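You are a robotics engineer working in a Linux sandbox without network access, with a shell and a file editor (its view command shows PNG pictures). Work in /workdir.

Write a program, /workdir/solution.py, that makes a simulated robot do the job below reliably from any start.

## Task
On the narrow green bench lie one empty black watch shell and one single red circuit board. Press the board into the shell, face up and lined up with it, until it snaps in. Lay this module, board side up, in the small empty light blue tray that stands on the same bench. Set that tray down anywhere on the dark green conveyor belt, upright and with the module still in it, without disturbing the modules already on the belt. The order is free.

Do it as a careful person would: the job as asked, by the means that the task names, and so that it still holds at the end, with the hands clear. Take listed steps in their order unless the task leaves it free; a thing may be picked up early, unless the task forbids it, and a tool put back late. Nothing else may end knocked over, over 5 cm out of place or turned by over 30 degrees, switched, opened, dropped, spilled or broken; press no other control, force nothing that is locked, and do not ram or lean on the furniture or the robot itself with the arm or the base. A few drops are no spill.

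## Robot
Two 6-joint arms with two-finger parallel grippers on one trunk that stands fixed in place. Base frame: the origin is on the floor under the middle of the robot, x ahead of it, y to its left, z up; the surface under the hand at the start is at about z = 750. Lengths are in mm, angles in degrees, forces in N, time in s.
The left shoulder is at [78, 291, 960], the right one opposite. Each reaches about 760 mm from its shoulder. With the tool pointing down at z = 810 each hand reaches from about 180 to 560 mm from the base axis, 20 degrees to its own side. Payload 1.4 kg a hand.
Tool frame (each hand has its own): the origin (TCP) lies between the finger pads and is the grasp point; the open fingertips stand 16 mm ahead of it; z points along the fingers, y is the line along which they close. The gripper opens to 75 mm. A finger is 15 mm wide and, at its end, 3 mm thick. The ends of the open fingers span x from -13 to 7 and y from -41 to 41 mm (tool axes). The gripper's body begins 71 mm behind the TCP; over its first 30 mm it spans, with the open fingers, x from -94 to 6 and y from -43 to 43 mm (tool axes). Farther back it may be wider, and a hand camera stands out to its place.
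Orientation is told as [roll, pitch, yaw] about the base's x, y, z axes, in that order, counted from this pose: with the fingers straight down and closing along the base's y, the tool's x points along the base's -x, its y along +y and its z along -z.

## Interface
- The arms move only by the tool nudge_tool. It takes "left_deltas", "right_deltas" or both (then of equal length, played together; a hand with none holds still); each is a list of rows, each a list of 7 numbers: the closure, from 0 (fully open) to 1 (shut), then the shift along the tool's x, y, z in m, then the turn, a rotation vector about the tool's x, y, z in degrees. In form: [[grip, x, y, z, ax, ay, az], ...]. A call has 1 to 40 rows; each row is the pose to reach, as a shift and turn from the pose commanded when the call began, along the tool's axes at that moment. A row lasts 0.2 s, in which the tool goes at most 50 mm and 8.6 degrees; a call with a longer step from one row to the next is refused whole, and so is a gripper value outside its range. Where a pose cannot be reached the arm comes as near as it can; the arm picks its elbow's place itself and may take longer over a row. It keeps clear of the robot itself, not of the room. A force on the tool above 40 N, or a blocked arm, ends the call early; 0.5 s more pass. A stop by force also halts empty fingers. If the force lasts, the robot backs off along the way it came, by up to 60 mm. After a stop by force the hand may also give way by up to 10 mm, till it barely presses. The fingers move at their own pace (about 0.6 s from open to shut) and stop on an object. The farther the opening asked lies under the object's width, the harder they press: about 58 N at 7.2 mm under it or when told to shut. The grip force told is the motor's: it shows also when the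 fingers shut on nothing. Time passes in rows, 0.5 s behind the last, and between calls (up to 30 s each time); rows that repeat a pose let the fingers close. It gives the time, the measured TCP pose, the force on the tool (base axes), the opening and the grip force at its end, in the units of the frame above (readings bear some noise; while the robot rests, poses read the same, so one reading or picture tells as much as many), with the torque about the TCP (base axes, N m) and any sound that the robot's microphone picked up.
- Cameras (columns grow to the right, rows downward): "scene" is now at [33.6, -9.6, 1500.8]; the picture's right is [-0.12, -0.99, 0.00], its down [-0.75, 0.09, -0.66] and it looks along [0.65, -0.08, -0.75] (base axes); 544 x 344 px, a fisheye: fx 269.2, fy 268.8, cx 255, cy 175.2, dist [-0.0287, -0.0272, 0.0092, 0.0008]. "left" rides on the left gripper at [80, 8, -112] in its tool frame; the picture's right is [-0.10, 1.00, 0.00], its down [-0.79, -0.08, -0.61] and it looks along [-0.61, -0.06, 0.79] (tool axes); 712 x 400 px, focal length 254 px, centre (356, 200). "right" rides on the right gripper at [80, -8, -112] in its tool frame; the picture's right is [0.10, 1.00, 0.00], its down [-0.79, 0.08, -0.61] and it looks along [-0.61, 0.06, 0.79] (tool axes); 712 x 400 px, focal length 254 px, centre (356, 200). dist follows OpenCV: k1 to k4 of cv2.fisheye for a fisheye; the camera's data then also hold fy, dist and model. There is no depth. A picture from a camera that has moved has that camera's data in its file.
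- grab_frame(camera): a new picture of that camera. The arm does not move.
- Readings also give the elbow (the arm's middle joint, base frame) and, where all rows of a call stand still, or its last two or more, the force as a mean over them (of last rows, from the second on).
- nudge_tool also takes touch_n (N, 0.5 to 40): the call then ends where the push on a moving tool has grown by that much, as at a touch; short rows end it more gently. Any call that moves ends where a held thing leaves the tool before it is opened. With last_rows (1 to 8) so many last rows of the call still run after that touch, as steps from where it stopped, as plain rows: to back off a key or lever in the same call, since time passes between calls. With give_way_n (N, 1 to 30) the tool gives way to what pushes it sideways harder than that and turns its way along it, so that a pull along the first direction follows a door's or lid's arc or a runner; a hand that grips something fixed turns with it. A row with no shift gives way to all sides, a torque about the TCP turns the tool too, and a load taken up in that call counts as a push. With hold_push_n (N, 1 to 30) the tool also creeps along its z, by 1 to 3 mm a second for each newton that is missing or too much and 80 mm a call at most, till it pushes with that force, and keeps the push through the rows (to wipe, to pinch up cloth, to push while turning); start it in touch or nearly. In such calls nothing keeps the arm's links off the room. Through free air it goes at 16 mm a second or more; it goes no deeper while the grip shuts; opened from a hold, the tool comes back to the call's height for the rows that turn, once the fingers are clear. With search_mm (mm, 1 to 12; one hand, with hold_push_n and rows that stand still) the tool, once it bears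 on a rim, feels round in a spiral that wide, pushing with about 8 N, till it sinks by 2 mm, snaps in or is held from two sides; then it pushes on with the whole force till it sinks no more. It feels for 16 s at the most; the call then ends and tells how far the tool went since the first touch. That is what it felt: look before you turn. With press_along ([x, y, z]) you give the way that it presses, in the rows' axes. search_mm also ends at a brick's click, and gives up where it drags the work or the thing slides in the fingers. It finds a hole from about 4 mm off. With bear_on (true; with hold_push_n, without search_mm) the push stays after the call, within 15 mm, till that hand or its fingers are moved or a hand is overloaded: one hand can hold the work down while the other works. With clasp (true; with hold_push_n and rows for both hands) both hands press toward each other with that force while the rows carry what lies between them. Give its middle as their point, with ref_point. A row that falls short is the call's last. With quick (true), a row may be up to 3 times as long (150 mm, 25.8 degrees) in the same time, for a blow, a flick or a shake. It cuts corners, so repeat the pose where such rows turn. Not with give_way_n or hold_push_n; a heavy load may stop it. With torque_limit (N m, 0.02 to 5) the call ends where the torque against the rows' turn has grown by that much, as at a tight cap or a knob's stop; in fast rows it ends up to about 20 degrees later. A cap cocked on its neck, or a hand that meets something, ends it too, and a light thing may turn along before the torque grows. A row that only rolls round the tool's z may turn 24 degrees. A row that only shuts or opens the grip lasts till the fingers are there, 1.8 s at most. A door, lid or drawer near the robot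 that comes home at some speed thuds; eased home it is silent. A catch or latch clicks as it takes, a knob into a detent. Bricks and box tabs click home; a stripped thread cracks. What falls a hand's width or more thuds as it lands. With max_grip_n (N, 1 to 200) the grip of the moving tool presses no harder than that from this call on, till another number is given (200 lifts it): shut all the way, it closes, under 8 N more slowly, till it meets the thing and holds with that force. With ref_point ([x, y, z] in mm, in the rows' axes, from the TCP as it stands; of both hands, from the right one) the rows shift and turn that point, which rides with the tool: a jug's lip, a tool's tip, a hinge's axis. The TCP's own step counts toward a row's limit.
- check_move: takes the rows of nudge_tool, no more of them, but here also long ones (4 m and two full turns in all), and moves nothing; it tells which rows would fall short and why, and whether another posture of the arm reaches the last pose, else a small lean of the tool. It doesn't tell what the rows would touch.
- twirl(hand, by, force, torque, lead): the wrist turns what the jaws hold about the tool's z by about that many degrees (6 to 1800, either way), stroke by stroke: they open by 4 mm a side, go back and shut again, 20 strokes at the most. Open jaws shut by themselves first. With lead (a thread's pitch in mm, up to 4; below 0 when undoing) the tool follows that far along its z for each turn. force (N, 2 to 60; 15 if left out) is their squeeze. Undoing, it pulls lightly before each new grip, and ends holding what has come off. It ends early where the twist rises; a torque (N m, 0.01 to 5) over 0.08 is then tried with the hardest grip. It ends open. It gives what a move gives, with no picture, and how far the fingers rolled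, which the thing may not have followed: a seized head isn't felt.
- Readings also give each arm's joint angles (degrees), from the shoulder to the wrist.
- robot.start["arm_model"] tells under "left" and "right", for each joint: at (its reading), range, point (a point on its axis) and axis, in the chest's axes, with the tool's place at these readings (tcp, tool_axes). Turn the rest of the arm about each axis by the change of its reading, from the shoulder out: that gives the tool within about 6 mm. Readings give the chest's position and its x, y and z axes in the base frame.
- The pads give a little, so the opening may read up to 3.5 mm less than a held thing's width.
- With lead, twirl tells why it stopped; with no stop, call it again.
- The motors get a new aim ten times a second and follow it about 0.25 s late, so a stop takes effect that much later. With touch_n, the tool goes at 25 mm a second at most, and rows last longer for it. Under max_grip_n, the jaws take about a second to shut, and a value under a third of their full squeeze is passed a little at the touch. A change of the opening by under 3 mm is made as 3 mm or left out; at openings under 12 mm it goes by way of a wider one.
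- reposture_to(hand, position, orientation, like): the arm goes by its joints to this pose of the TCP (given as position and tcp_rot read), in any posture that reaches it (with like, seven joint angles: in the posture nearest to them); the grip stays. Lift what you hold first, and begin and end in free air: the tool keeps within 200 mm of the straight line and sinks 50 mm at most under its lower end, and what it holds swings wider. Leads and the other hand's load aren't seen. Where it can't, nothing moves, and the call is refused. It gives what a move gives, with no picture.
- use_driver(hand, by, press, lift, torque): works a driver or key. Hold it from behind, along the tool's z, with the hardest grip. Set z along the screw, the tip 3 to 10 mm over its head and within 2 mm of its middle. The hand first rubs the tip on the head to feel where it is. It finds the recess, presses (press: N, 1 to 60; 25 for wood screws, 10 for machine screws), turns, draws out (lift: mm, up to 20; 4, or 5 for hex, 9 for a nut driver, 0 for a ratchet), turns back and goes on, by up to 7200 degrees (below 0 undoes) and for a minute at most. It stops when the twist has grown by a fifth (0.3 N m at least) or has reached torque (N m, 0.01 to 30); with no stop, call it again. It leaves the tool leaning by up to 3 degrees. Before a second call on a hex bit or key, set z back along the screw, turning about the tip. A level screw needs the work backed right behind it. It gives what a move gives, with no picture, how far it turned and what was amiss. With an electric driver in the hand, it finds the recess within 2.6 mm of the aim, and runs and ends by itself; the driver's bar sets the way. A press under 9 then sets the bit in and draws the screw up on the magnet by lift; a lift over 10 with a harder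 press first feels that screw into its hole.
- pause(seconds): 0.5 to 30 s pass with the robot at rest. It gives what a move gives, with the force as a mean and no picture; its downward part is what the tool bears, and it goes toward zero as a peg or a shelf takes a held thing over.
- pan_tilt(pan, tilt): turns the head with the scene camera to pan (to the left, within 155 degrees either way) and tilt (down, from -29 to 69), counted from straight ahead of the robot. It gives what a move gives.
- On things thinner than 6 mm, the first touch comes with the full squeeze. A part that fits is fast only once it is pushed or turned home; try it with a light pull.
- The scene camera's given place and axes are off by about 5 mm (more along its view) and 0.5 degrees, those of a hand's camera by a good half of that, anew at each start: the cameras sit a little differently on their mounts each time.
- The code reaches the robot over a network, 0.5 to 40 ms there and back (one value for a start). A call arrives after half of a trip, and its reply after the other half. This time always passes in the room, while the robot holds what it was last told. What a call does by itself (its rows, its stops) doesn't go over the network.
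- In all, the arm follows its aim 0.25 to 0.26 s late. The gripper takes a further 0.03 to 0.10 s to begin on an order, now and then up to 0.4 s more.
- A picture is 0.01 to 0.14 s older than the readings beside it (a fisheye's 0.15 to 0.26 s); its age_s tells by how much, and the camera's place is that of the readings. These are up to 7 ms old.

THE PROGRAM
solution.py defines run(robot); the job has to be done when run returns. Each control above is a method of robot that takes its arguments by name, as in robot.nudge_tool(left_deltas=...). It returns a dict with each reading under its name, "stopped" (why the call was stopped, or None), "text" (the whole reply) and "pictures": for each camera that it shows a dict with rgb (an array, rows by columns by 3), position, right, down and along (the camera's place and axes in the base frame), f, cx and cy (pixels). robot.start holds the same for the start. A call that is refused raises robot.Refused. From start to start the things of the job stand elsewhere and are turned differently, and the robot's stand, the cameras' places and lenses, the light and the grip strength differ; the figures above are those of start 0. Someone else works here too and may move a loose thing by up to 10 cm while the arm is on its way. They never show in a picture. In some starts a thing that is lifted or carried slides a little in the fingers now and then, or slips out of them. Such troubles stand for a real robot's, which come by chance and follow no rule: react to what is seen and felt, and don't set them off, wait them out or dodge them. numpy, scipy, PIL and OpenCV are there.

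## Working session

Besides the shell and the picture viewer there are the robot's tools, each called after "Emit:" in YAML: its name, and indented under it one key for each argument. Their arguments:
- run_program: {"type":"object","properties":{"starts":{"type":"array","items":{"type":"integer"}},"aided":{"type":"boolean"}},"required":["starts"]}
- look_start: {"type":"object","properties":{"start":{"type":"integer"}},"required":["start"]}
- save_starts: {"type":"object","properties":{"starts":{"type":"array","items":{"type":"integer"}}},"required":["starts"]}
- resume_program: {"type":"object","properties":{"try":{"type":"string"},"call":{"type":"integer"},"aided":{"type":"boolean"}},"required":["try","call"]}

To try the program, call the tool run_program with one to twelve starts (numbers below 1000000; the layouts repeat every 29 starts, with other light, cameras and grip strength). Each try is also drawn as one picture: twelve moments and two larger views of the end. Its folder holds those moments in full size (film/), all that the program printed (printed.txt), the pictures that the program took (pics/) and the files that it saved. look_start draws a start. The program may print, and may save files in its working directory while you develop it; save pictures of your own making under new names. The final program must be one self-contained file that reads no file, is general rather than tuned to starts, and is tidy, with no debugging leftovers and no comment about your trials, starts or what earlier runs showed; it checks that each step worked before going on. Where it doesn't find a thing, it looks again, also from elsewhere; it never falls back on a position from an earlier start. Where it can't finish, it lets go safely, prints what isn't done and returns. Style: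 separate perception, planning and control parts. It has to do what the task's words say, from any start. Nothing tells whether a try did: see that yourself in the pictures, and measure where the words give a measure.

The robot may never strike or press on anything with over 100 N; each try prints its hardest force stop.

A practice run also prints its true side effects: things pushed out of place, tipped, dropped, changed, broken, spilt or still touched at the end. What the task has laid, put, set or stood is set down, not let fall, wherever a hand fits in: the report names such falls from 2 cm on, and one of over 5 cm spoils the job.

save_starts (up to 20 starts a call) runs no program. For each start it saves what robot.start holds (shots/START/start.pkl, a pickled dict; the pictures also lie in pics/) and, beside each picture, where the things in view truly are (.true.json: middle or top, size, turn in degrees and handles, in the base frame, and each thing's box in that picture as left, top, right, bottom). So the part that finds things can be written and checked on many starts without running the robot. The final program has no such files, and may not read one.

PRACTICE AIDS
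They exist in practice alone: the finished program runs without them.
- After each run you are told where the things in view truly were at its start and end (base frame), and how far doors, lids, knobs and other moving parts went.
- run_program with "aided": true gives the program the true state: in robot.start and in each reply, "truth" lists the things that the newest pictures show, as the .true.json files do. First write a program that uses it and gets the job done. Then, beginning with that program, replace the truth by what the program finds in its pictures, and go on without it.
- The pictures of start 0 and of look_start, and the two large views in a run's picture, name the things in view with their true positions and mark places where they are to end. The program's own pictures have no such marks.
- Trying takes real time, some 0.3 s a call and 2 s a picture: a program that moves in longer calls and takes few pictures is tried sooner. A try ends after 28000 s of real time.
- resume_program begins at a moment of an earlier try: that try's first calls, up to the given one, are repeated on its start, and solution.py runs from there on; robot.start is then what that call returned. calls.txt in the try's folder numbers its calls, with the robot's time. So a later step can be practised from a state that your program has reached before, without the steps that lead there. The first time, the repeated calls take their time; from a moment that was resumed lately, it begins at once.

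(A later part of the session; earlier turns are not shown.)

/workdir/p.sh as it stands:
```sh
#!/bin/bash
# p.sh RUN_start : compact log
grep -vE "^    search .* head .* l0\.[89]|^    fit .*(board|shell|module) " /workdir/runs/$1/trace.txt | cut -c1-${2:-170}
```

```bash
cd /workdir; ./p.sh 028_start5 200 | head -220
```

```text
>> 0 t0 survey 
    search 6 head board (331.1,38.3,754.0 t0.0,0.0 y90.0) l0.46
    search 6 head shell (327.0,46.6,754.0 t0.0,0.0 y-80.0) l0.45
>> 6 t8 carry shell right (270.8,-150.0,750.0 t0.0,0.0 y0.0) c0.58 ule[303, -119, 755]/-121/0 ray[321, 50, 774]/99/0
>> 6 t8 pick shell right  ule[303, -119, 755]/-121/0 ray[321, 50, 774]/99/0
    route right (278.8,-240.0,836.0 t0.0,0.0 y180.0) 15 e11
    mount [-1.26  2.85  5.91]
    search 17 hand shell (300.2,-115.3,750.0 t0.0,0.0 y-120.0) l0.93
    shut 25 38.3
>> 31 t36 set_down  ule[267, -156, 777]/-5/1 ray[321, 50, 774]/99/0 ard[362, -127, 754]/90/2
    touch True 12.5 [-1.3, -0.7, 5.0]
    release shell ule[268, -156, 755]/-3/1 ray[321, 50, 774]/99/0 ard[362, -127, 754]/90/2
>> 44 t47 pick board right  ule[268, -156, 755]/-3/1 ray[321, 50, 774]/99/0 ard[362, -127, 754]/90/2
    search 48 hand board (377.2,-135.6,750.0 t0.0,0.0 y90.0) l0.91
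    shut 56 15.9
>> 58 t60 insert ule[265, -157, 755]/-5/0 ray[321, 50, 774]/99/0 ard[358, -129, 772]/89/2
    search 61 hand shell (268.4,-157.1,750.0 t0.0,0.0 y0.0) l0.77
    studs 63 4 [ 0.1 -0.1 -0.4 -0.2  0.1 -0. ]
>> 63 t67 lower_into  
      off 67 [ 1.02 -2.51 15.81  0.01 -0.27  0.18] n2 up3.3
      off 69 [-1.22 -2.15 12.75  0.04  0.75 -0.13] n3 up1.4
      off 71 [-0.01 -1.12 10.02  0.16  0.61 -0.18] n2 up1.7
      off 73 [ 1.22  0.83  8.34  0.34  0.81 -0.02] n3 up2.1
      off 75 [0.87 0.64 8.05 0.42 0.84 0.02] n2 up1.2
      off 77 [ 0.78  0.42  7.69  0.54  0.9  -0.2 ] n2 up1.0
      off 79 [0.77 0.28 7.77 0.5  0.86 0.09] n2 up0.8
      off 81 [0.72 0.23 7.98 0.45 0.88 0.09] n2 up0.7
      off 83 [-0.76 -0.44  8.33  0.3   1.37  0.03] n1 up0.7
      off 85 [-0.48 -0.13  8.    0.3   1.29  0.14] n2 up1.1
      off 87 [-0.36 -0.08  5.3   0.4   1.21  0.29] n3 up2.2
      off 89 [-0.6  -0.2   2.    0.14  1.52  0.27] n3 up2.0
      off 91 [-0.51  0.11  2.29 -0.41  1.75 -0.08] n3 up4.6
      off 93 [-0.52  0.1   2.65 -0.72  2.06 -0.04] n3 up7.4
    release board ule[265, -157, 755]/-5/1 ray[321, 50, 774]/99/0 ard[279, -150, 758]/-4/1
>> 96 t90 press ule[265, -157, 755]/-5/1 ray[321, 50, 774]/99/0 ard[279, -150, 758]/-4/1
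    search 100 hand module (268.9,-150.6,750.0 t0.0,0.0 y0.0) l0.91
    studs 102 2 [-0.2  1.  -1.6 -0.1  0.  -0.4]
      off 102 [-0.17  0.32  2.24 -7.47  0.65 -0.04] n2 up3.1
>> 102 t97 carry board right (310.2,-240.0,750.0 t0.0,0.0 y0.0) c0.51 ule[265, -157, 755]/-5/0 ray[321, 50, 774]/99/0 ard[279, -150, 758]/-4/0
>> 102 t97 pick board right  ule[265, -157, 755]/-5/0 ray[321, 50, 774]/99/0 ard[279, -150, 758]/-4/0
    search 106 hand board (266.1,-158.4,750.0 t0.0,0.0 y0.0) l0.90
    shut 114 16.2
>> 119 t114 set_down  ule[263, -159, 755]/-3/0 ray[321, 50, 774]/99/0 ard[325, -231, 779]/-4/3
    touch True 12.1 [-0.6, 0.9, 5.4]
    release board ule[263, -159, 755]/-3/0 ray[321, 50, 774]/99/0 ard[323, -232, 757]/-4/3
>> 132 t125 pick board right  ule[263, -159, 755]/-3/0 ray[321, 50, 774]/99/0 ard[323, -232, 757]/-4/3
    search 136 hand board (309.0,-241.3,750.0 t0.0,0.0 y0.0) l0.92
    shut 144 15.9
>> 146 t138 insert ule[263, -159, 755]/-3/0 ray[321, 50, 774]/99/0 ard[323, -233, 773]/-2/2
    search 149 hand shell (266.0,-158.7,750.0 t0.0,0.0 y0.0) l0.75
    studs 151 4 [ 0.1 -0.3 -0.5 -1.   0.3 -0.1]
>> 151 t142 lower_into  
      off 155 [ 0.4  -1.65 15.42  0.32  0.03 -0.08] n2 up3.0
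      off 157 [-0.79 -1.7  12.24  0.04  0.42 -0.28] n2 up1.7
      off 159 [-0.36 -0.61  8.87  0.33  0.82  0.05] n2 up1.8
      off 161 [ 0.32  0.02  9.03  0.54  0.74 -0.1 ] n2 up1.6
      off 163 [-0.35  0.65  6.5   0.71  1.21 -0.07] n3 up1.7
      off 165 [ 0.58  0.67  4.38  0.45  1.3  -0.17] n3 up3.1
      off 167 [-0.06 -0.1   2.93  0.07  2.12 -0.07] n4 up3.4
      off 169 [-0.13 -0.1   3.04 -0.22  2.6  -0.05] n4 up5.9
    release board ule[262, -160, 755]/-2/1 ray[321, 50, 774]/99/0 ard[276, -153, 758]/-2/2
>> 172 t158 press ule[262, -160, 755]/-2/1 ray[321, 50, 774]/99/0 ard[276, -153, 758]/-2/2
    search 176 hand module (262.3,-158.6,750.0 t0.0,0.0 y0.0) l0.94
    studs 178 2 [ 1.2  0.4 -3.1 -0.1  0.6  0.1]
      off 178 [-1.11 -0.43  5.16 -0.08  3.85  0.25] n2 up3.7
>> 178 t163 carry board right (310.2,-240.0,750.0 t0.0,0.0 y0.0) c0.51 ule[262, -160, 755]/-2/0 ray[321, 50, 774]/99/0 ard[276, -153, 758]/-2/0
>> 178 t163 pick board right  ule[262, -160, 755]/-2/0 ray[321, 50, 774]/99/0 ard[276, -153, 758]/-2/0
    search 182 hand board (263.5,-161.0,750.0 t0.0,0.0 y0.0) l0.90
    shut 190 16.2
>> 195 t177 set_down  ule[261, -160, 755]/-2/0 ray[321, 50, 774]/99/0 ard[325, -231, 779]/-4/3
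    touch True 12.6 [-1.1, -0.4, 4.4]
    release board ule[261, -160, 755]/-2/0 ray[321, 50, 774]/99/0 ard[323, -232, 757]/-3/3
>> 208 t188 pick board right  ule[261, -160, 755]/-2/0 ray[321, 50, 774]/99/0 ard[323, -232, 757]/-3/3
    search 212 hand board (309.2,-241.3,750.0 t0.0,0.0 y0.0) l0.93
    shut 220 15.9
>> 222 t201 insert ule[261, -160, 755]/-2/0 ray[321, 50, 774]/99/0 ard[323, -233, 773]/-3/2
    search 225 hand shell (263.6,-159.5,750.0 t0.0,0.0 y0.0) l0.72
    studs 227 4 [ 0.1 -0.1 -0.1 -0.6 -0.1 -0.1]
>> 227 t206 lower_into  
      off 231 [-1.59 -2.72 16.31 -0.27  0.48  0.21] n2 up2.7
      off 233 [ 0.33 -0.72 12.1   0.2   0.22 -0.06] n2 up2.0
      off 235 [ 0.98 -0.3   9.85  0.21  0.58 -0.18] n2 up2.7
      off 237 [0.02 0.14 9.5  0.24 1.22 0.26] n3 up1.5
      off 239 [ 0.44 -0.01  6.63 -0.33  1.65 -0.14] n2 up1.9
      off 241 [-0.6  -0.46  4.31  0.01  1.81 -0.12] n3 up2.7
      off 243 [-0.05 -0.02  2.46 -0.31  1.98 -0.19] n4 up4.3
      off 245 [-0.18  0.15  2.74 -0.4   2.37 -0.16] n4 up6.7
    release board ule[262, -159, 755]/-2/1 ray[321, 50, 774]/99/0 ard[276, -152, 758]/-2/2
>> 248 t221 press ule[262, -159, 755]/-2/1 ray[321, 50, 774]/99/0 ard[276, -152, 758]/-2/2
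    search 252 hand module (267.6,-153.3,750.0 t0.0,0.0 y0.0) l0.90
    studs 254 2 [-0.1  0.5  0.  -0.  -0.  -0. ]
      off 254 [ 0.19  0.35  2.36 -7.86  0.24 -0.74] n2 up4.4
>> 254 t228 carry board right (310.2,-240.0,750.0 t0.0,0.0 y0.0) c0.51 ule[262, -159, 755]/-2/0 ray[321, 50, 774]/99/0 ard[276, -152, 758]/-2/0
>> 254 t228 pick board right  ule[262, -159, 755]/-2/0 ray[321, 50, 774]/99/0 ard[276, -152, 758]/-2/0
    search 258 hand board (264.8,-161.0,750.0 t0.0,0.0 y0.0) l0.90
    shut 266 16.2
>> 271 t245 set_down  ule[261, -159, 755]/-2/0 ray[321, 50, 774]/99/0 ard[325, -232, 782]/-4/3
    touch True 12.8 [0.8, 0.5, 5.4]
    release board ule[261, -159, 755]/-2/0 ray[321, 50, 774]/99/0 ard[323, -232, 757]/-4/3
>> 284 t257 pick board right  ule[261, -159, 755]/-2/0 ray[321, 50, 774]/99/0 ard[323, -232, 757]/-4/3
    search 288 hand board (308.9,-241.7,750.0 t0.0,0.0 y0.0) l0.91
    shut 296 15.9
>> 298 t269 insert ule[261, -159, 755]/-2/0 ray[321, 50, 774]/99/0 ard[322, -231, 773]/-4/2
    search 301 hand shell (262.8,-159.5,750.0 t0.0,0.0 y0.0) l0.74
    studs 303 4 [ 0.1 -0.2 -0.5 -0.5  0.1 -0.1]
>> 303 t273 lower_into  
      off 307 [ 1.49 -2.42 15.64 -0.02 -0.13 -0.32] n2 up3.6
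      off 309 [-0.36 -1.44 13.67  0.13  0.61  0.29] n2 up2.1
      off 311 [-0.41 -0.31 10.85  0.06  0.87  0.36] n2 up2.0
      off 313 [ 0.15  0.26  8.98 -0.08  0.97  0.2 ] n3 up2.4
      off 315 [ 0.67  0.51  7.07 -0.49  1.38  0.13] n3 up2.8
      off 317 [ 0.6   0.79  7.13 -0.89  2.09 -0.18] n3 up4.8
      off 319 [ 0.71  0.65  7.28 -1.17  2.88  0.19] n3 up5.8
      off 321 [ 0.68  0.65  7.38 -1.24  3.32  0.29] n3 up6.3
      off 323 [ 0.63  0.64  7.9  -1.68  4.36  0.12] n3 up7.4
>> 324 t289 lower_into  
      off 328 [-0.   -1.07 15.5  -0.15 -0.3  -0.17] n2 up3.7
      off 330 [-0.96 -1.62 12.08 -0.4   0.16  0.14] n2 up2.5
      off 332 [-1.36 -1.    8.62 -0.64  0.68  0.12] n1 up2.1
      off 334 [-0.71 -0.19  8.94 -0.31  0.54  0.17] n2 up2.6
      off 336 [ 0.48  0.38  8.67 -0.56  0.57  0.04] n3 up2.4
      off 338 [-0.74 -0.19  8.79 -0.8   0.91 -0.05] n2 up1.7
      off 340 [-0.57 -0.08  8.64 -0.48  0.67  0.06] n2 up1.8
      off 342 [-0.58 -0.08  8.66 -0.41  0.69  0.13] n2 up1.8
      off 344 [-0.53 -0.06  8.51 -0.31  0.73  0.12] n2 up2.0
      off 346 [ 0.48 -0.09  5.79 -0.62  0.92  0.03] n2 up2.3
      off 348 [-0.03 -0.02  3.87 -0.82  1.38 -0.06] n3 up2.9
      off 350 [-0.44 -0.24  2.64 -0.77  1.53 -0.07] n3 up4.2
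      off 352 [-0.48 -0.03  2.67 -0.98  2.07  0.03] n3 up6.5
    release board ule[261, -159, 755]/-2/0 ray[321, 50, 774]/99/0 ard[274, -152, 758]/-2/1
>> 355 t309 press ule[261, -159, 755]/-2/0 ray[321, 50, 774]/99/0 ard[274, -152, 758]/-2/1
    search 359 hand module (261.0,-158.6,750.0 t0.0,0.0 y0.0) l0.94
    studs 361 2 [ 0.2  0.1 -1.   0.1  0.1 -0.4]
      off 361 [-0.29 -0.1   2.06 -0.18  2.31  0.55] n2 up4.3
    shut 362 0.0
    touch True 6.6 [-0.4, -0.4, 3.6]
    push [ 262.1 -158.7  773.3] [-1.0, -2.0, 6.9]
    push [ 262.  -158.7  773.1] [-0.9, -1.1, 9.6]
    push [ 261.9 -158.7  772.9] [-1.1, -3.0, 12.5]
    push [ 261.9 -158.8  772.8] [0.0, -0.8, 14.1]
    push [ 261.9 -158.8  772.6] [1.4, -0.6, 17.1]
   !! 375 nudge_tool ["right hand out of reach, approached as far as the arm can: row 3 (row 3: the arm would meet the robot's body; short by 4.0 mm and 0.0 degrees)"]
Trouble: the right arm fell short
>> 375 t329 recover  ule[261, -159, 755]/-2/0 ray[321, 50, 774]/99/0 ard[274, -152, 758]/-1/0
>> 377 t331 survey ule[261, -159, 755]/-2/0 ray[321, 50, 774]/99/0 ard[274, -152, 758]/-1/0
    route right (200.0,-460.0,960.0 t0.0,-0.0 y150.0) 22 e-3
    search 381 head board (331.1,38.3,754.0 t0.0,0.0 y90.0) l0.46
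    search 381 head shell (216.4,-180.3,750.0 t0.0,0.0 y30.0) l0.63
    search 381 head shell (327.0,46.6,754.0 t0.0,0.0 y-80.0) l0.45
>> 381 t338 press ule[261, -159, 755]/-2/0 ray[321, 50, 774]/99/0 ard[274, -152, 758]/-1/0
    route right (254.9,-157.5,841.0 t0.0,0.0 y180.0) 15 e0
    search 385 hand module (260.3,-157.5,750.0 t0.0,0.0 y0.0) l0.94
    studs 387 2 [ 0.7  0.2 -2.5  0.2  0.3 -0.4]
      off 387 [-0.48 -0.41  2.48  0.34  2.3   0.65] n2 up2.3
    shut 388 0.0
    touch True 4.5 [0.2, 0.4, 6.6]
    push [ 262.2 -158.8  773.3] [-0.4, 1.2, 7.8]
    push [ 262.1 -158.8  773.1] [-0.5, 0.4, 11.2]
    push [ 261.9 -158.6  772.9] [0.9, 1.4, 13.9]
    push [ 261.9 -158.9  772.1] [0.0, 0.2, 16.7]
    push [ 262.  -159.2  772. ] [0.3, 0.4, 17.7]
   !! 401 nudge_tool ["right hand out of reach, approached as far as the arm can: row 3 (row 3: the arm would meet the robot's body; short by 4.0 mm and 0.0 degrees)"]
Trouble: the right arm fell short
>> 401 t363 recover  ule[261, -159, 755]/-2/0 ray[321, 50, 774]/99/0 ard[274, -153, 758]/-2/0
>> 403 t365 survey ule[261, -159, 755]/-2/0 ray[321, 50, 774]/99/0 ard[274, -153, 758]/-2/0
    route right (200.0,-460.0,960.0 t0.0,-0.0 y150.0) 22 e-3
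    search 407 head board (331.1,38.3,754.0 t0.0,0.0 y90.0) l0.47
    search 407 head shell (222.6,-45.7,750.0 t0.0,0.0 y-90.0) l0.62
    search 407 head shell (327.0,48.6,754.0 t0.0,0.0 y-80.0) l0.46
>> 407 t372 press ule[261, -159, 755]/-2/0 ray[321, 50, 774]/99/0 ard[274, -153, 758]/-2/0
    route right (253.6,-156.3,841.0 t0.0,0.0 y-90.0) 22 e3
    search 412 hand module (265.6,-153.5,750.0 t0.0,0.0 y0.0) l0.91
    studs 414 2 [-0.1 -0.9 -3.3 -0.  -0.1  0.9]
      off 414 [-0.26 -0.49  2.   -1.58  0.31 -0.25] n2 up1.5
    shut 415 0.0
    touch True 7.3 [-1.5, -0.5, 7.9]
    push [ 264.3 -155.8  774. ] [-2.2, -0.4, 10.8]
    push [ 264.4 -156.   773.8] [-1.1, 0.9, 13.3]
    push [ 264.  -155.6  773.7] [-0.7, -0.3, 15.1]
    push [ 264.1 -155.6  773.1] [0.2, 1.0, 18.3]
   !! 428 nudge_tool ['heard: snap']
    push [ 263.8 -155.3  772.2] [0.7, 2.3, 19.2]
    push [ 264.5 -155.9  773.1] [-0.1, 1.3, 6.8]
    route left (312.6,73.2,792.9 t0.9,-2.1 y108.2) 19 e12
>> 430 t401 lay_in_tray left (320.2,40.3,754.0 t0.0,0.0 y100.0) c0.45 ule[261, -159, 755]/-2/0 ray[321, 50, 774]/99/0 ard[274, -153, 758]/-2/0
>> 430 t401 pick module left  ule[261, -159, 755]/-2/0 ray[321, 50, 774]/99/0 ard[274, -153, 758]/-2/0
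    route right (200.0,-460.0,960.0 t0.0,-0.0 y150.0) 24 e-2
    mount [0.68 1.86 0.83]
    route left (287.4,-155.7,798.9 t-2.2,-0.5 y8.2) 31 e9
    search 444 hand module (243.1,-178.7,750.0 t0.0,0.0 y0.0) l0.82
Trouble: the fingers did not get round the module
>> 451 t428 recover  ule[261, -160, 755]/-2/0 ray[321, 50, 774]/99/0 ard[274, -153, 757]/-2/0
>> 451 t428 survey ule[261, -160, 755]/-2/0 ray[321, 50, 774]/99/0 ard[274, -153, 757]/-2/0
    route left (200.0,460.0,960.0 t0.0,0.0 y-150.0) 38 e3
    search 455 head module (329.1,38.3,754.0 t0.0,0.0 y90.0) l0.42
    route left (312.6,73.2,792.9 t0.9,-2.1 y108.2) 19 e12
>> 455 t439 lay_in_tray left (320.2,40.3,754.0 t0.0,0.0 y100.0) c0.60 ule[261, -160, 755]/-2/0 ray[321, 50, 774]/99/0 ard[274, -153, 757]/-2/0
>> 455 t439 pick module left  ule[261, -160, 755]/-2/0 ray[321, 50, 774]/99/0 ard[274, -153, 757]/-2/0
    route left (287.4,-155.7,798.9 t-2.2,-0.5 y8.2) 38 e9
    search 460 hand module (244.4,-177.4,750.0 t0.0,0.0 y0.0) l0.81
    shut 468 16.2
    route left (311.9,75.1,831.2 t2.6,-2.0 y108.2) 19 e11
    shut 474 0.0
Trouble: INJECTED drop ('module', 0.6)
>> 474 t465 recover  ule[256, -158, 766]/-1/1 ray[321, 50, 774]/99/0 ard[269, -151, 768]/-1/1
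    not holding 0.0
    release module ule[303, -94, 756]/-21/176 ray[321, 50, 774]/99/0 ard[312, -106, 754]/-21/176
>> 478 t468 survey ule[303, -94, 756]/-21/176 ray[321, 50, 774]/99/0 ard[312, -106, 754]/-21/176
    search 482 head module (293.0,-99.5,750.0 t0.0,0.0 y-10.0) l0.62
    search 482 head module (329.1,38.3,754.0 t0.0,0.0 y90.0) l0.42
    search 484 head module (294.0,-100.6,750.0 t0.0,0.0 y-10.0) l0.62
    search 484 head module (329.6,36.6,754.0 t0.0,0.0 y90.0) l0.45
    search 486 head module (292.5,-98.9,750.0 t0.0,0.0 y-10.0) l0.62
    search 486 head module (328.9,40.2,754.0 t0.0,0.0 y90.0) l0.46
    route left (364.4,59.9,849.0 t-14.6,-2.6 y100.0) 23 e12
    slide 490 (315.1,37.0,750.0 t0.0,0.0 y-80.0) 0.95
    fit 490 tray (314.9,35.4,749.0 t1.0,4.0 y-80.7) moved [ 1.5 -0.4 -1.  -1.7 -3.8 -0.8]
    search 490 hand module (293.0,94.7,754.0 t0.0,0.0 y-80.0) l0.58
    route left (200.0,460.0,960.0 t0.0,0.0 y-150.0) 23 e12
    route right (268.8,-220.0,860.0 t19.6,0.0 y180.0) 14 e-7
```

```bash
cd /workdir; wc -l src/*; cat src/m_job.py
```

```text
  110 src/a_common.py
   98 src/b_shapes.py
  240 src/c_fit.py
  182 src/d_search.py
   87 src/e_layout.py
   81 src/f_chain.py
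   81 src/g_things.py
  269 src/h_plan.py
  193 src/i_scene.py
  145 src/k_arm.py
  387 src/m_job.py
 1873 total


# --------------------------------------------------------------------------------------
# Control: handling the things
# --------------------------------------------------------------------------------------

class Worker:
    """Looks, picks up, sets down, inserts and presses, with one arm at a time."""
    HEAD_POSES = ((0, 58), (14, 52), (-14, 64))

    def __init__(self, robot):
        self.robot, self.scene = robot, Scene()
        self.arms = {hand: Arm(robot, hand) for hand in HANDS}
        self.arm, self.load, self.held = self.arms["right"], None, None
        self.aim, self.mishaps = self.arm.pose, {hand: [] for hand in HANDS}

    @property
    def planner(self):
        chains = {hand: arm.chain for hand, arm in self.arms.items()}
        return Planner(chains, self.scene.layout, self.scene.in_play(), self.mishaps)

    # Getting about

    def travel(self, goal, high=False):
        arm, self.aim = self.arm, goal
        poses, ease = self.planner.route(arm.hand, arm.pose, goal, arm.gap, self.load, self.held, high)
        if ease < -8:
            raise Trouble(f"there is no free way for the {arm.hand} arm")
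        if poses:
            arm.follow(poses)

    def hover(self, tool):
        self.travel(self.planner.hover(self.arm.hand, tool, self.arm.gap))

    def park(self, arm):
        side = 1 if arm.hand == "left" else -1
        pose, self.arm = shift(200, 460 * side, 960) @ turn(z=30 * side) @ DOWN, arm
        if norm((arm.pose - pose)[:3, 3]) > 30:
            arm.get_in_step()
            self.travel(pose) if self.scene.layout else arm.move(pose)

    def use(self, hand):
        """Work with this hand, with the other one out of the way."""
        for other in self.arms.values():
            if other.hand != hand:
                self.park(other)
        self.arm = self.arms[hand]
        self.arm.get_in_step()
        return self.arm

    def take_up(self, hand):
        """Use a hand for fine work, which needs its camera's exact place."""
        arm = self.use(hand)
        for tool in [] if arm.calibrated else self.planner.lookouts(hand)[:12:4]:
            self.travel(tool)
            if arm.calibrate():
                break
        return arm

    # Looking

    def head_photo(self):
        """The head camera's picture with the arms, and what they carry, masked out."""
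        photo = photo_from(self.robot.grab_frame(camera="scene")["pictures"]["scene"])
        cube, clouds = at(rectangle(0, 0, 70, 70), -35, 35), []
        for arm in self.arms.values():
            shoulder, elbow, wrist, hub, axis = arm.chain.links(arm.chain.solve(arm.pose))
            links = [(shoulder, elbow), (elbow, wrist), (wrist, hub, hub + 56 * axis, arm.pose[:3, 3] / 3 + hub * 2 / 3)]
            clouds += [np.vstack([cube + place for place in link]) for link in links]
            clouds.append(apply(arm.pose, gripper_points(arm.gap)))
        if self.load:
            clouds.append(apply(self.arm.pose @ self.held, self.load.points))
        return photo.without(clouds, 5)

    def survey(self):
        """Find all the things, with the head from several sides and then, if need be, with the hands."""
        self.withdraw()
        for pan, tilt in self.HEAD_POSES:
            self.robot.pan_tilt(pan=pan, tilt=tilt)
            missing = self.scene.survey(self.head_photo())
            if not missing:
                return
        for thing in missing:
            if self.scene.layout is None or not self.scan_for(thing):
                raise Trouble(f"the {thing.name} is nowhere to be seen")

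    def scan_for(self, thing):
        """Look for a thing with the hands' cameras, in the tray and along the bench. True if it was found."""
        layout, tray = self.scene.layout, self.scene.tray
        if thing is self.scene.module:
            plan = self.planner.transfer(tray, tray.pose[None])
            arm = self.use(plan.hand)
            arm.grip(FULL_GAP)
            self.hover(tray.pose @ plan.grasp)
            if self.scene.spot_in_tray(arm.photo()):
                return True
        for y in (-220, -80, 80, 220):
            arm = self.use("right" if y < 0 else "left")
            arm.grip(FULL_GAP)
            for x in (layout.edge + 60, layout.edge + 150):
                self.travel(shift(x, y, 860) @ turn(y=-20) @ DOWN)
                if self.scene.spot(arm.photo(), thing, np.array([x + 30, y, BENCH_Z])):
                    return True
        return False

    def approach(self, thing, grasp, gap):
        """Bring the empty hand over a thing, and give the thing's exact pose."""
        arm = self.arm
        arm.grip(gap)
        self.hover(thing.pose @ grasp)
        self.scene.check(self.head_photo(), None)
        return self.scene.locate(arm.photo(), thing)

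    def look_at_load(self, doubt=IN_HAND, **options):
        """See how the load sits in the fingers now. Gives the photo, with a small load masked out."""
        photo, shape = self.arm.photo(), self.load.shape
        doubt = {self.scene.tray: SNUG, self.scene.shell: FLAT}.get(self.load, doubt)
        pose = refine(photo, shape, self.arm.pose @ self.held, doubt, **options)
        self.held = inv(self.arm.pose) @ pose
        return photo.without(clouds_of(shape, pose), 0)

    # Picking up and setting down

    def pick(self, thing, hand, grasp):
        arm = self.take_up(hand)
        pose = self.approach(thing, grasp, thing.opening)
        arm.move(pose @ shift(z=28) @ grasp, 12)
        self.scene.check_tray(self.head_photo())
        pose = self.scene.follow(arm.photo(), thing, pose, CLOSE)
        for lift, step in ((0, 6),) if thing is self.scene.tray else ((11, 5), (0, 3)):
            arm.move(pose @ shift(z=lift) @ grasp, step)
            pose = self.scene.follow(arm.photo(), thing, pose, TRACKED)
        miss = to_twist(inv(pose @ grasp) @ arm.pose)
        if norm(miss[:2]) > thing.play / 3 or miss[2] < -7:
            raise Trouble(f"the fingers did not get round the {thing.name}")
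        arm.grip(0, thing.squeeze)
        self.load, self.held = thing, inv(arm.pose) @ pose
        if not self.is_holding():
            raise Trouble(f"the fingers missed the {thing.name}")
        arm.move(shift(z=20) @ arm.pose, 7)
        self.look_at_load()
        if not self.is_holding() or (self.held @ grasp)[2, 3] > 9:
            raise Trouble(f"the {thing.name} did not come up with the hand")

    def is_holding(self):
        return self.load is not None and self.arm.closure == 1 and 0.25 < self.arm.gap / self.load.width < 1.6

    def set_down(self, goal):
        arm, thing = self.arm, self.load
        arm.move(shift(z=12) @ goal @ inv(self.held), 6)
        arm.touch_down(34)
        self.let_go()
        thing.pose = levelled(arm.pose @ self.held, goal[2, 3])
        arm.move(shift(z=26) @ arm.pose, 9)

    def let_go(self):
        thing, self.load = self.load, None
        self.arm.grip(thing.opening)

    def carry(self, thing, plan):
        """Bring a thing to a place on the bench or the belt."""
        self.pick(thing, plan.hand, plan.grasp)
        self.travel(shift(z=22) @ plan.goal @ inv(self.held))
        self.scene.check(self.head_photo(), thing)
        self.look_at_load()
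        self.set_down(plan.goal)

    def lay_in_tray(self, plan):
        module, tray = self.scene.module, self.scene.tray
        self.pick(module, plan.hand, plan.grasp)
        self.scene.check(self.head_photo(), module)
        self.travel(shift(z=58) @ plan.goal @ inv(self.held))
        place = inv(tray.pose) @ plan.goal
        pose = self.scene.locate(self.look_at_load(), tray)
        self.arm.move(pose @ shift(z=54) @ place @ inv(self.held), 10)
        self.arm.move(pose @ shift(z=26) @ place @ inv(self.held), 10)
        self.set_down(self.scene.follow(self.look_at_load(), tray, pose, TRACKED) @ place)
        module.pose = plan.goal

    # Assembling

    def insert(self):
        """Lower the board in the hand into the shell's pocket and let go of it."""
        arm, scene = self.arm, self.scene
        side = self.planner.viewings(arm.hand, scene.board, scene.shell, scene.shell.pose[None]).argmin()
        viewing = Planner.VIEWINGS[side]
        self.travel(scene.shell.pose @ viewing @ inv(self.held))
        scene.check(self.head_photo(), scene.board)
        shell = scene.locate(self.look_at_load(), scene.shell)
        for attempt in range(9):
            if attempt % 3 == 0:
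                arm.move(shell @ viewing @ inv(self.held), 10)
                photo = scene.view_of(self.look_at_load(), scene.shell)
                shell, _ = fit_studs(photo, refine(photo, SHELL, shell, CLOSE), CLOSE)
                scene.expect(photo, scene.shell, shell)
            shell, seated = self.lower_into(shell)
            if seated:
                self.let_go()
                scene.board.pose = scene.shell.pose
                arm.move(shift(z=22) @ arm.pose, 6)
                return
            arm.move(shift(z=14) @ arm.pose, 4)
        raise Trouble("the board does not go into the shell")

    def track(self, shell):
        """The shell's pose now, with the board over it, and the board's twist away from its seat."""
        pose = fit_rim(self.look_at_load(SNUG, softenings=[(1, 0, 0)]), shell)
        return pose, to_twist(inv(pose) @ self.arm.pose @ self.held @ inv(SEATING))

    def lower_into(self, shell):
        """One try: steer while sinking, wait over the rim until all is in line, then go in."""
        arm = self.arm
        arm.move(shell @ shift(z=26) @ SEATING @ inv(self.held), 8)
        shell, _ = self.track(shell)
        arm.move(shell @ shift(z=16) @ SEATING @ inv(self.held), 3)
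        free, pushed = arm.held_up, 0.0
        for _ in range(18):
            shell, offset = self.track(shell)
            height, sideways = offset[2], norm(offset[:2])
            if is_seated(offset) and (height < 1.6 or pushed > 8):
                return shell, True
            if pushed > 11 or arm.held_up - free > 9 or (pushed and height > 4.5 and sideways > 1.15):
                break
            if pushed or height < 4.5 or (height < 10 and sideways < 0.55 and abs(offset[5]) < 1.2):
                down = 2.5
                pushed += down
            elif height < 7 and sideways > 1.15:
                break
            else:
                down = float(np.clip(height - 9.0, 0, 2.5))
            arm.creep(down, self.held @ inv(SEATING), shell)
        return shell, False

    def press(self):
        """Press the board home, if it lies in the pocket. True if it snapped in."""
        scene, module = self.scene, self.scene.module
        module.pose = scene.board.pose
        plan = self.planner.press(module, scene.shell, scene.board)
        arm = self.take_up(plan.hand)
        shell = self.approach(module, plan.grasp, 48)
        arm.move(shell @ shift(z=28) @ plan.grasp, 12)
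        photo = scene.view_of(arm.photo(), module)
        shell, offset = fit_assembly(photo, shell)
        scene.expect(photo, module, shell)
        if is_seated(offset, 1.5):
            arm.grip(0)
            arm.move(shell @ shift(z=11) @ plan.grasp, 4)
            if arm.touch_down(22):
                arm.push_until_snap(34)
            scene.snapped = arm.heard_snap
            arm.move(shift(z=24) @ arm.pose, 6)
        return scene.snapped

    # When something has gone wrong

    def note_mishap(self):
        self.mishaps[self.arm.hand].append(self.aim)

    def recover(self, in_place):
        """Get the hand free, and set down what is still in it: on a good spot, or right where it is."""
        arm = self.arm
        self.scene.snapped = any(each.heard_snap for each in self.arms.values())
        if self.load and not self.is_holding():
            self.let_go()
        if not arm.in_step:
            arm.send([shift(z=lift) @ arm.command for lift in (6, 12, 18)])
            arm.get_in_step()
        if self.load and in_place:
            arm.touch_down(160)
            self.let_go()
            arm.move(shift(z=26) @ arm.pose, 9)
        elif self.load:
            self.put_aside()

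    def put_aside(self):
        """Set the load on a spot that is seen to be bare. The tray may be anywhere, so the way leads over its top."""
        load = self.load
        self.look_at_load()
        load.pose = levelled(self.arm.pose @ self.held, BENCH_Z)
        spot = self.planner.refuge(self.arm.hand, load, self.held, self.scene.layout.clutter(self.head_photo()))
        self.travel(shift(z=22) @ spot @ inv(self.held), high=load is not self.scene.tray)
        self.set_down(spot)

    def withdraw(self):
        for arm in self.arms.values():
            self.park(arm)


# --------------------------------------------------------------------------------------
# Control: the job
# --------------------------------------------------------------------------------------

class Job:
    """Takes the next step that the scene calls for, and looks afresh after any trouble."""
    MOST_STEPS = 36
    MOST_TROUBLES = 12

    def __init__(self, robot):
        self.worker, self.troubles = Worker(robot), (Trouble, robot.Refused, ValueError, cv2.error)
        self.scene, self.must_survey = self.worker.scene, True
        self.module_laid = self.tray_set = False

    def left_to_do(self):
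        steps = (("press the board into the shell", self.scene.snapped),
                 ("lay the module in the tray", self.module_laid),
                 ("set the tray on the belt", self.tray_set),
                 ("see that all is in its place", not self.must_survey))
        return [step for step, done in steps if not done]

    def assemble(self):
        worker, scene = self.worker, self.scene
        if scene.board_on_shell():
            if not worker.press():
                worker.note_mishap()
                worker.carry(scene.board, worker.planner.transfer(scene.board, *worker.planner.spots(scene.board)))
            return
        hand, thing, plan = worker.planner.prepare(*scene.things)
        if thing:
            worker.carry(thing, plan)
            self.must_survey = thing is scene.tray
        else:
            worker.pick(scene.board, hand, scene.board.grasps[0][0])
            worker.insert()

    def load_tray(self):
        """A module that has slipped into the tray is laid down anew, if the hand gets at it."""
        worker, scene = self.worker, self.scene
        plan, last = worker.planner.next_move(scene.module, *worker.planner.in_tray(scene.module, scene.tray))
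        if scene.in_tray(scene.module) and (plan.cost > Planner.TOO_AWKWARD or not last):
            self.module_laid = True
        elif last:
            worker.lay_in_tray(plan)
            self.module_laid = self.must_survey = True
        else:
            worker.carry(scene.module, plan)

    def deliver(self):
        """A tray that has slipped onto the belt is set down anew, if the hand gets at it."""
        worker, scene = self.worker, self.scene
        plan, last = worker.planner.next_move(scene.tray, *worker.planner.on_belt(scene.tray))
        if scene.tray_on_belt() and (plan.cost > Planner.TOO_AWKWARD or not last):
            self.tray_set = True
        else:
            scene.module.pose, self.must_survey = None, True
            worker.carry(scene.tray, plan)
            self.tray_set = last

    def step(self):
        scene = self.scene
        if self.must_survey:
            self.worker.survey()
            self.must_survey = False
            self.module_laid = self.module_laid and scene.in_tray(scene.module)
            self.tray_set = self.tray_set and scene.tray_on_belt()
        if not scene.snapped:
            self.assemble()
        elif not self.module_laid:
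            self.load_tray()
        elif not self.tray_set:
            self.deliver()

    def attempt(self, action, *arguments):
        """True if the action went through without trouble."""
        try:
            action(*arguments)
        except self.troubles as trouble:
            print(f"Trouble: {trouble}")
            self.must_survey = True
            return False
        return True

    def work(self):
        troubles = 0
        for _ in range(self.MOST_STEPS):
            if not self.attempt(self.step):
                troubles += 1
                self.worker.note_mishap()
                any(self.attempt(self.worker.recover, in_place) for in_place in (False, False, True, True))
            if troubles >= self.MOST_TROUBLES or not self.left_to_do():
                break
        self.attempt(self.worker.withdraw)
        left = self.left_to_do()
        print(f"Not done: {'; '.join(left)}." if left else "Done: the tray stands on the belt with the module in it.")


def run(robot):
    Job(robot).work()
```

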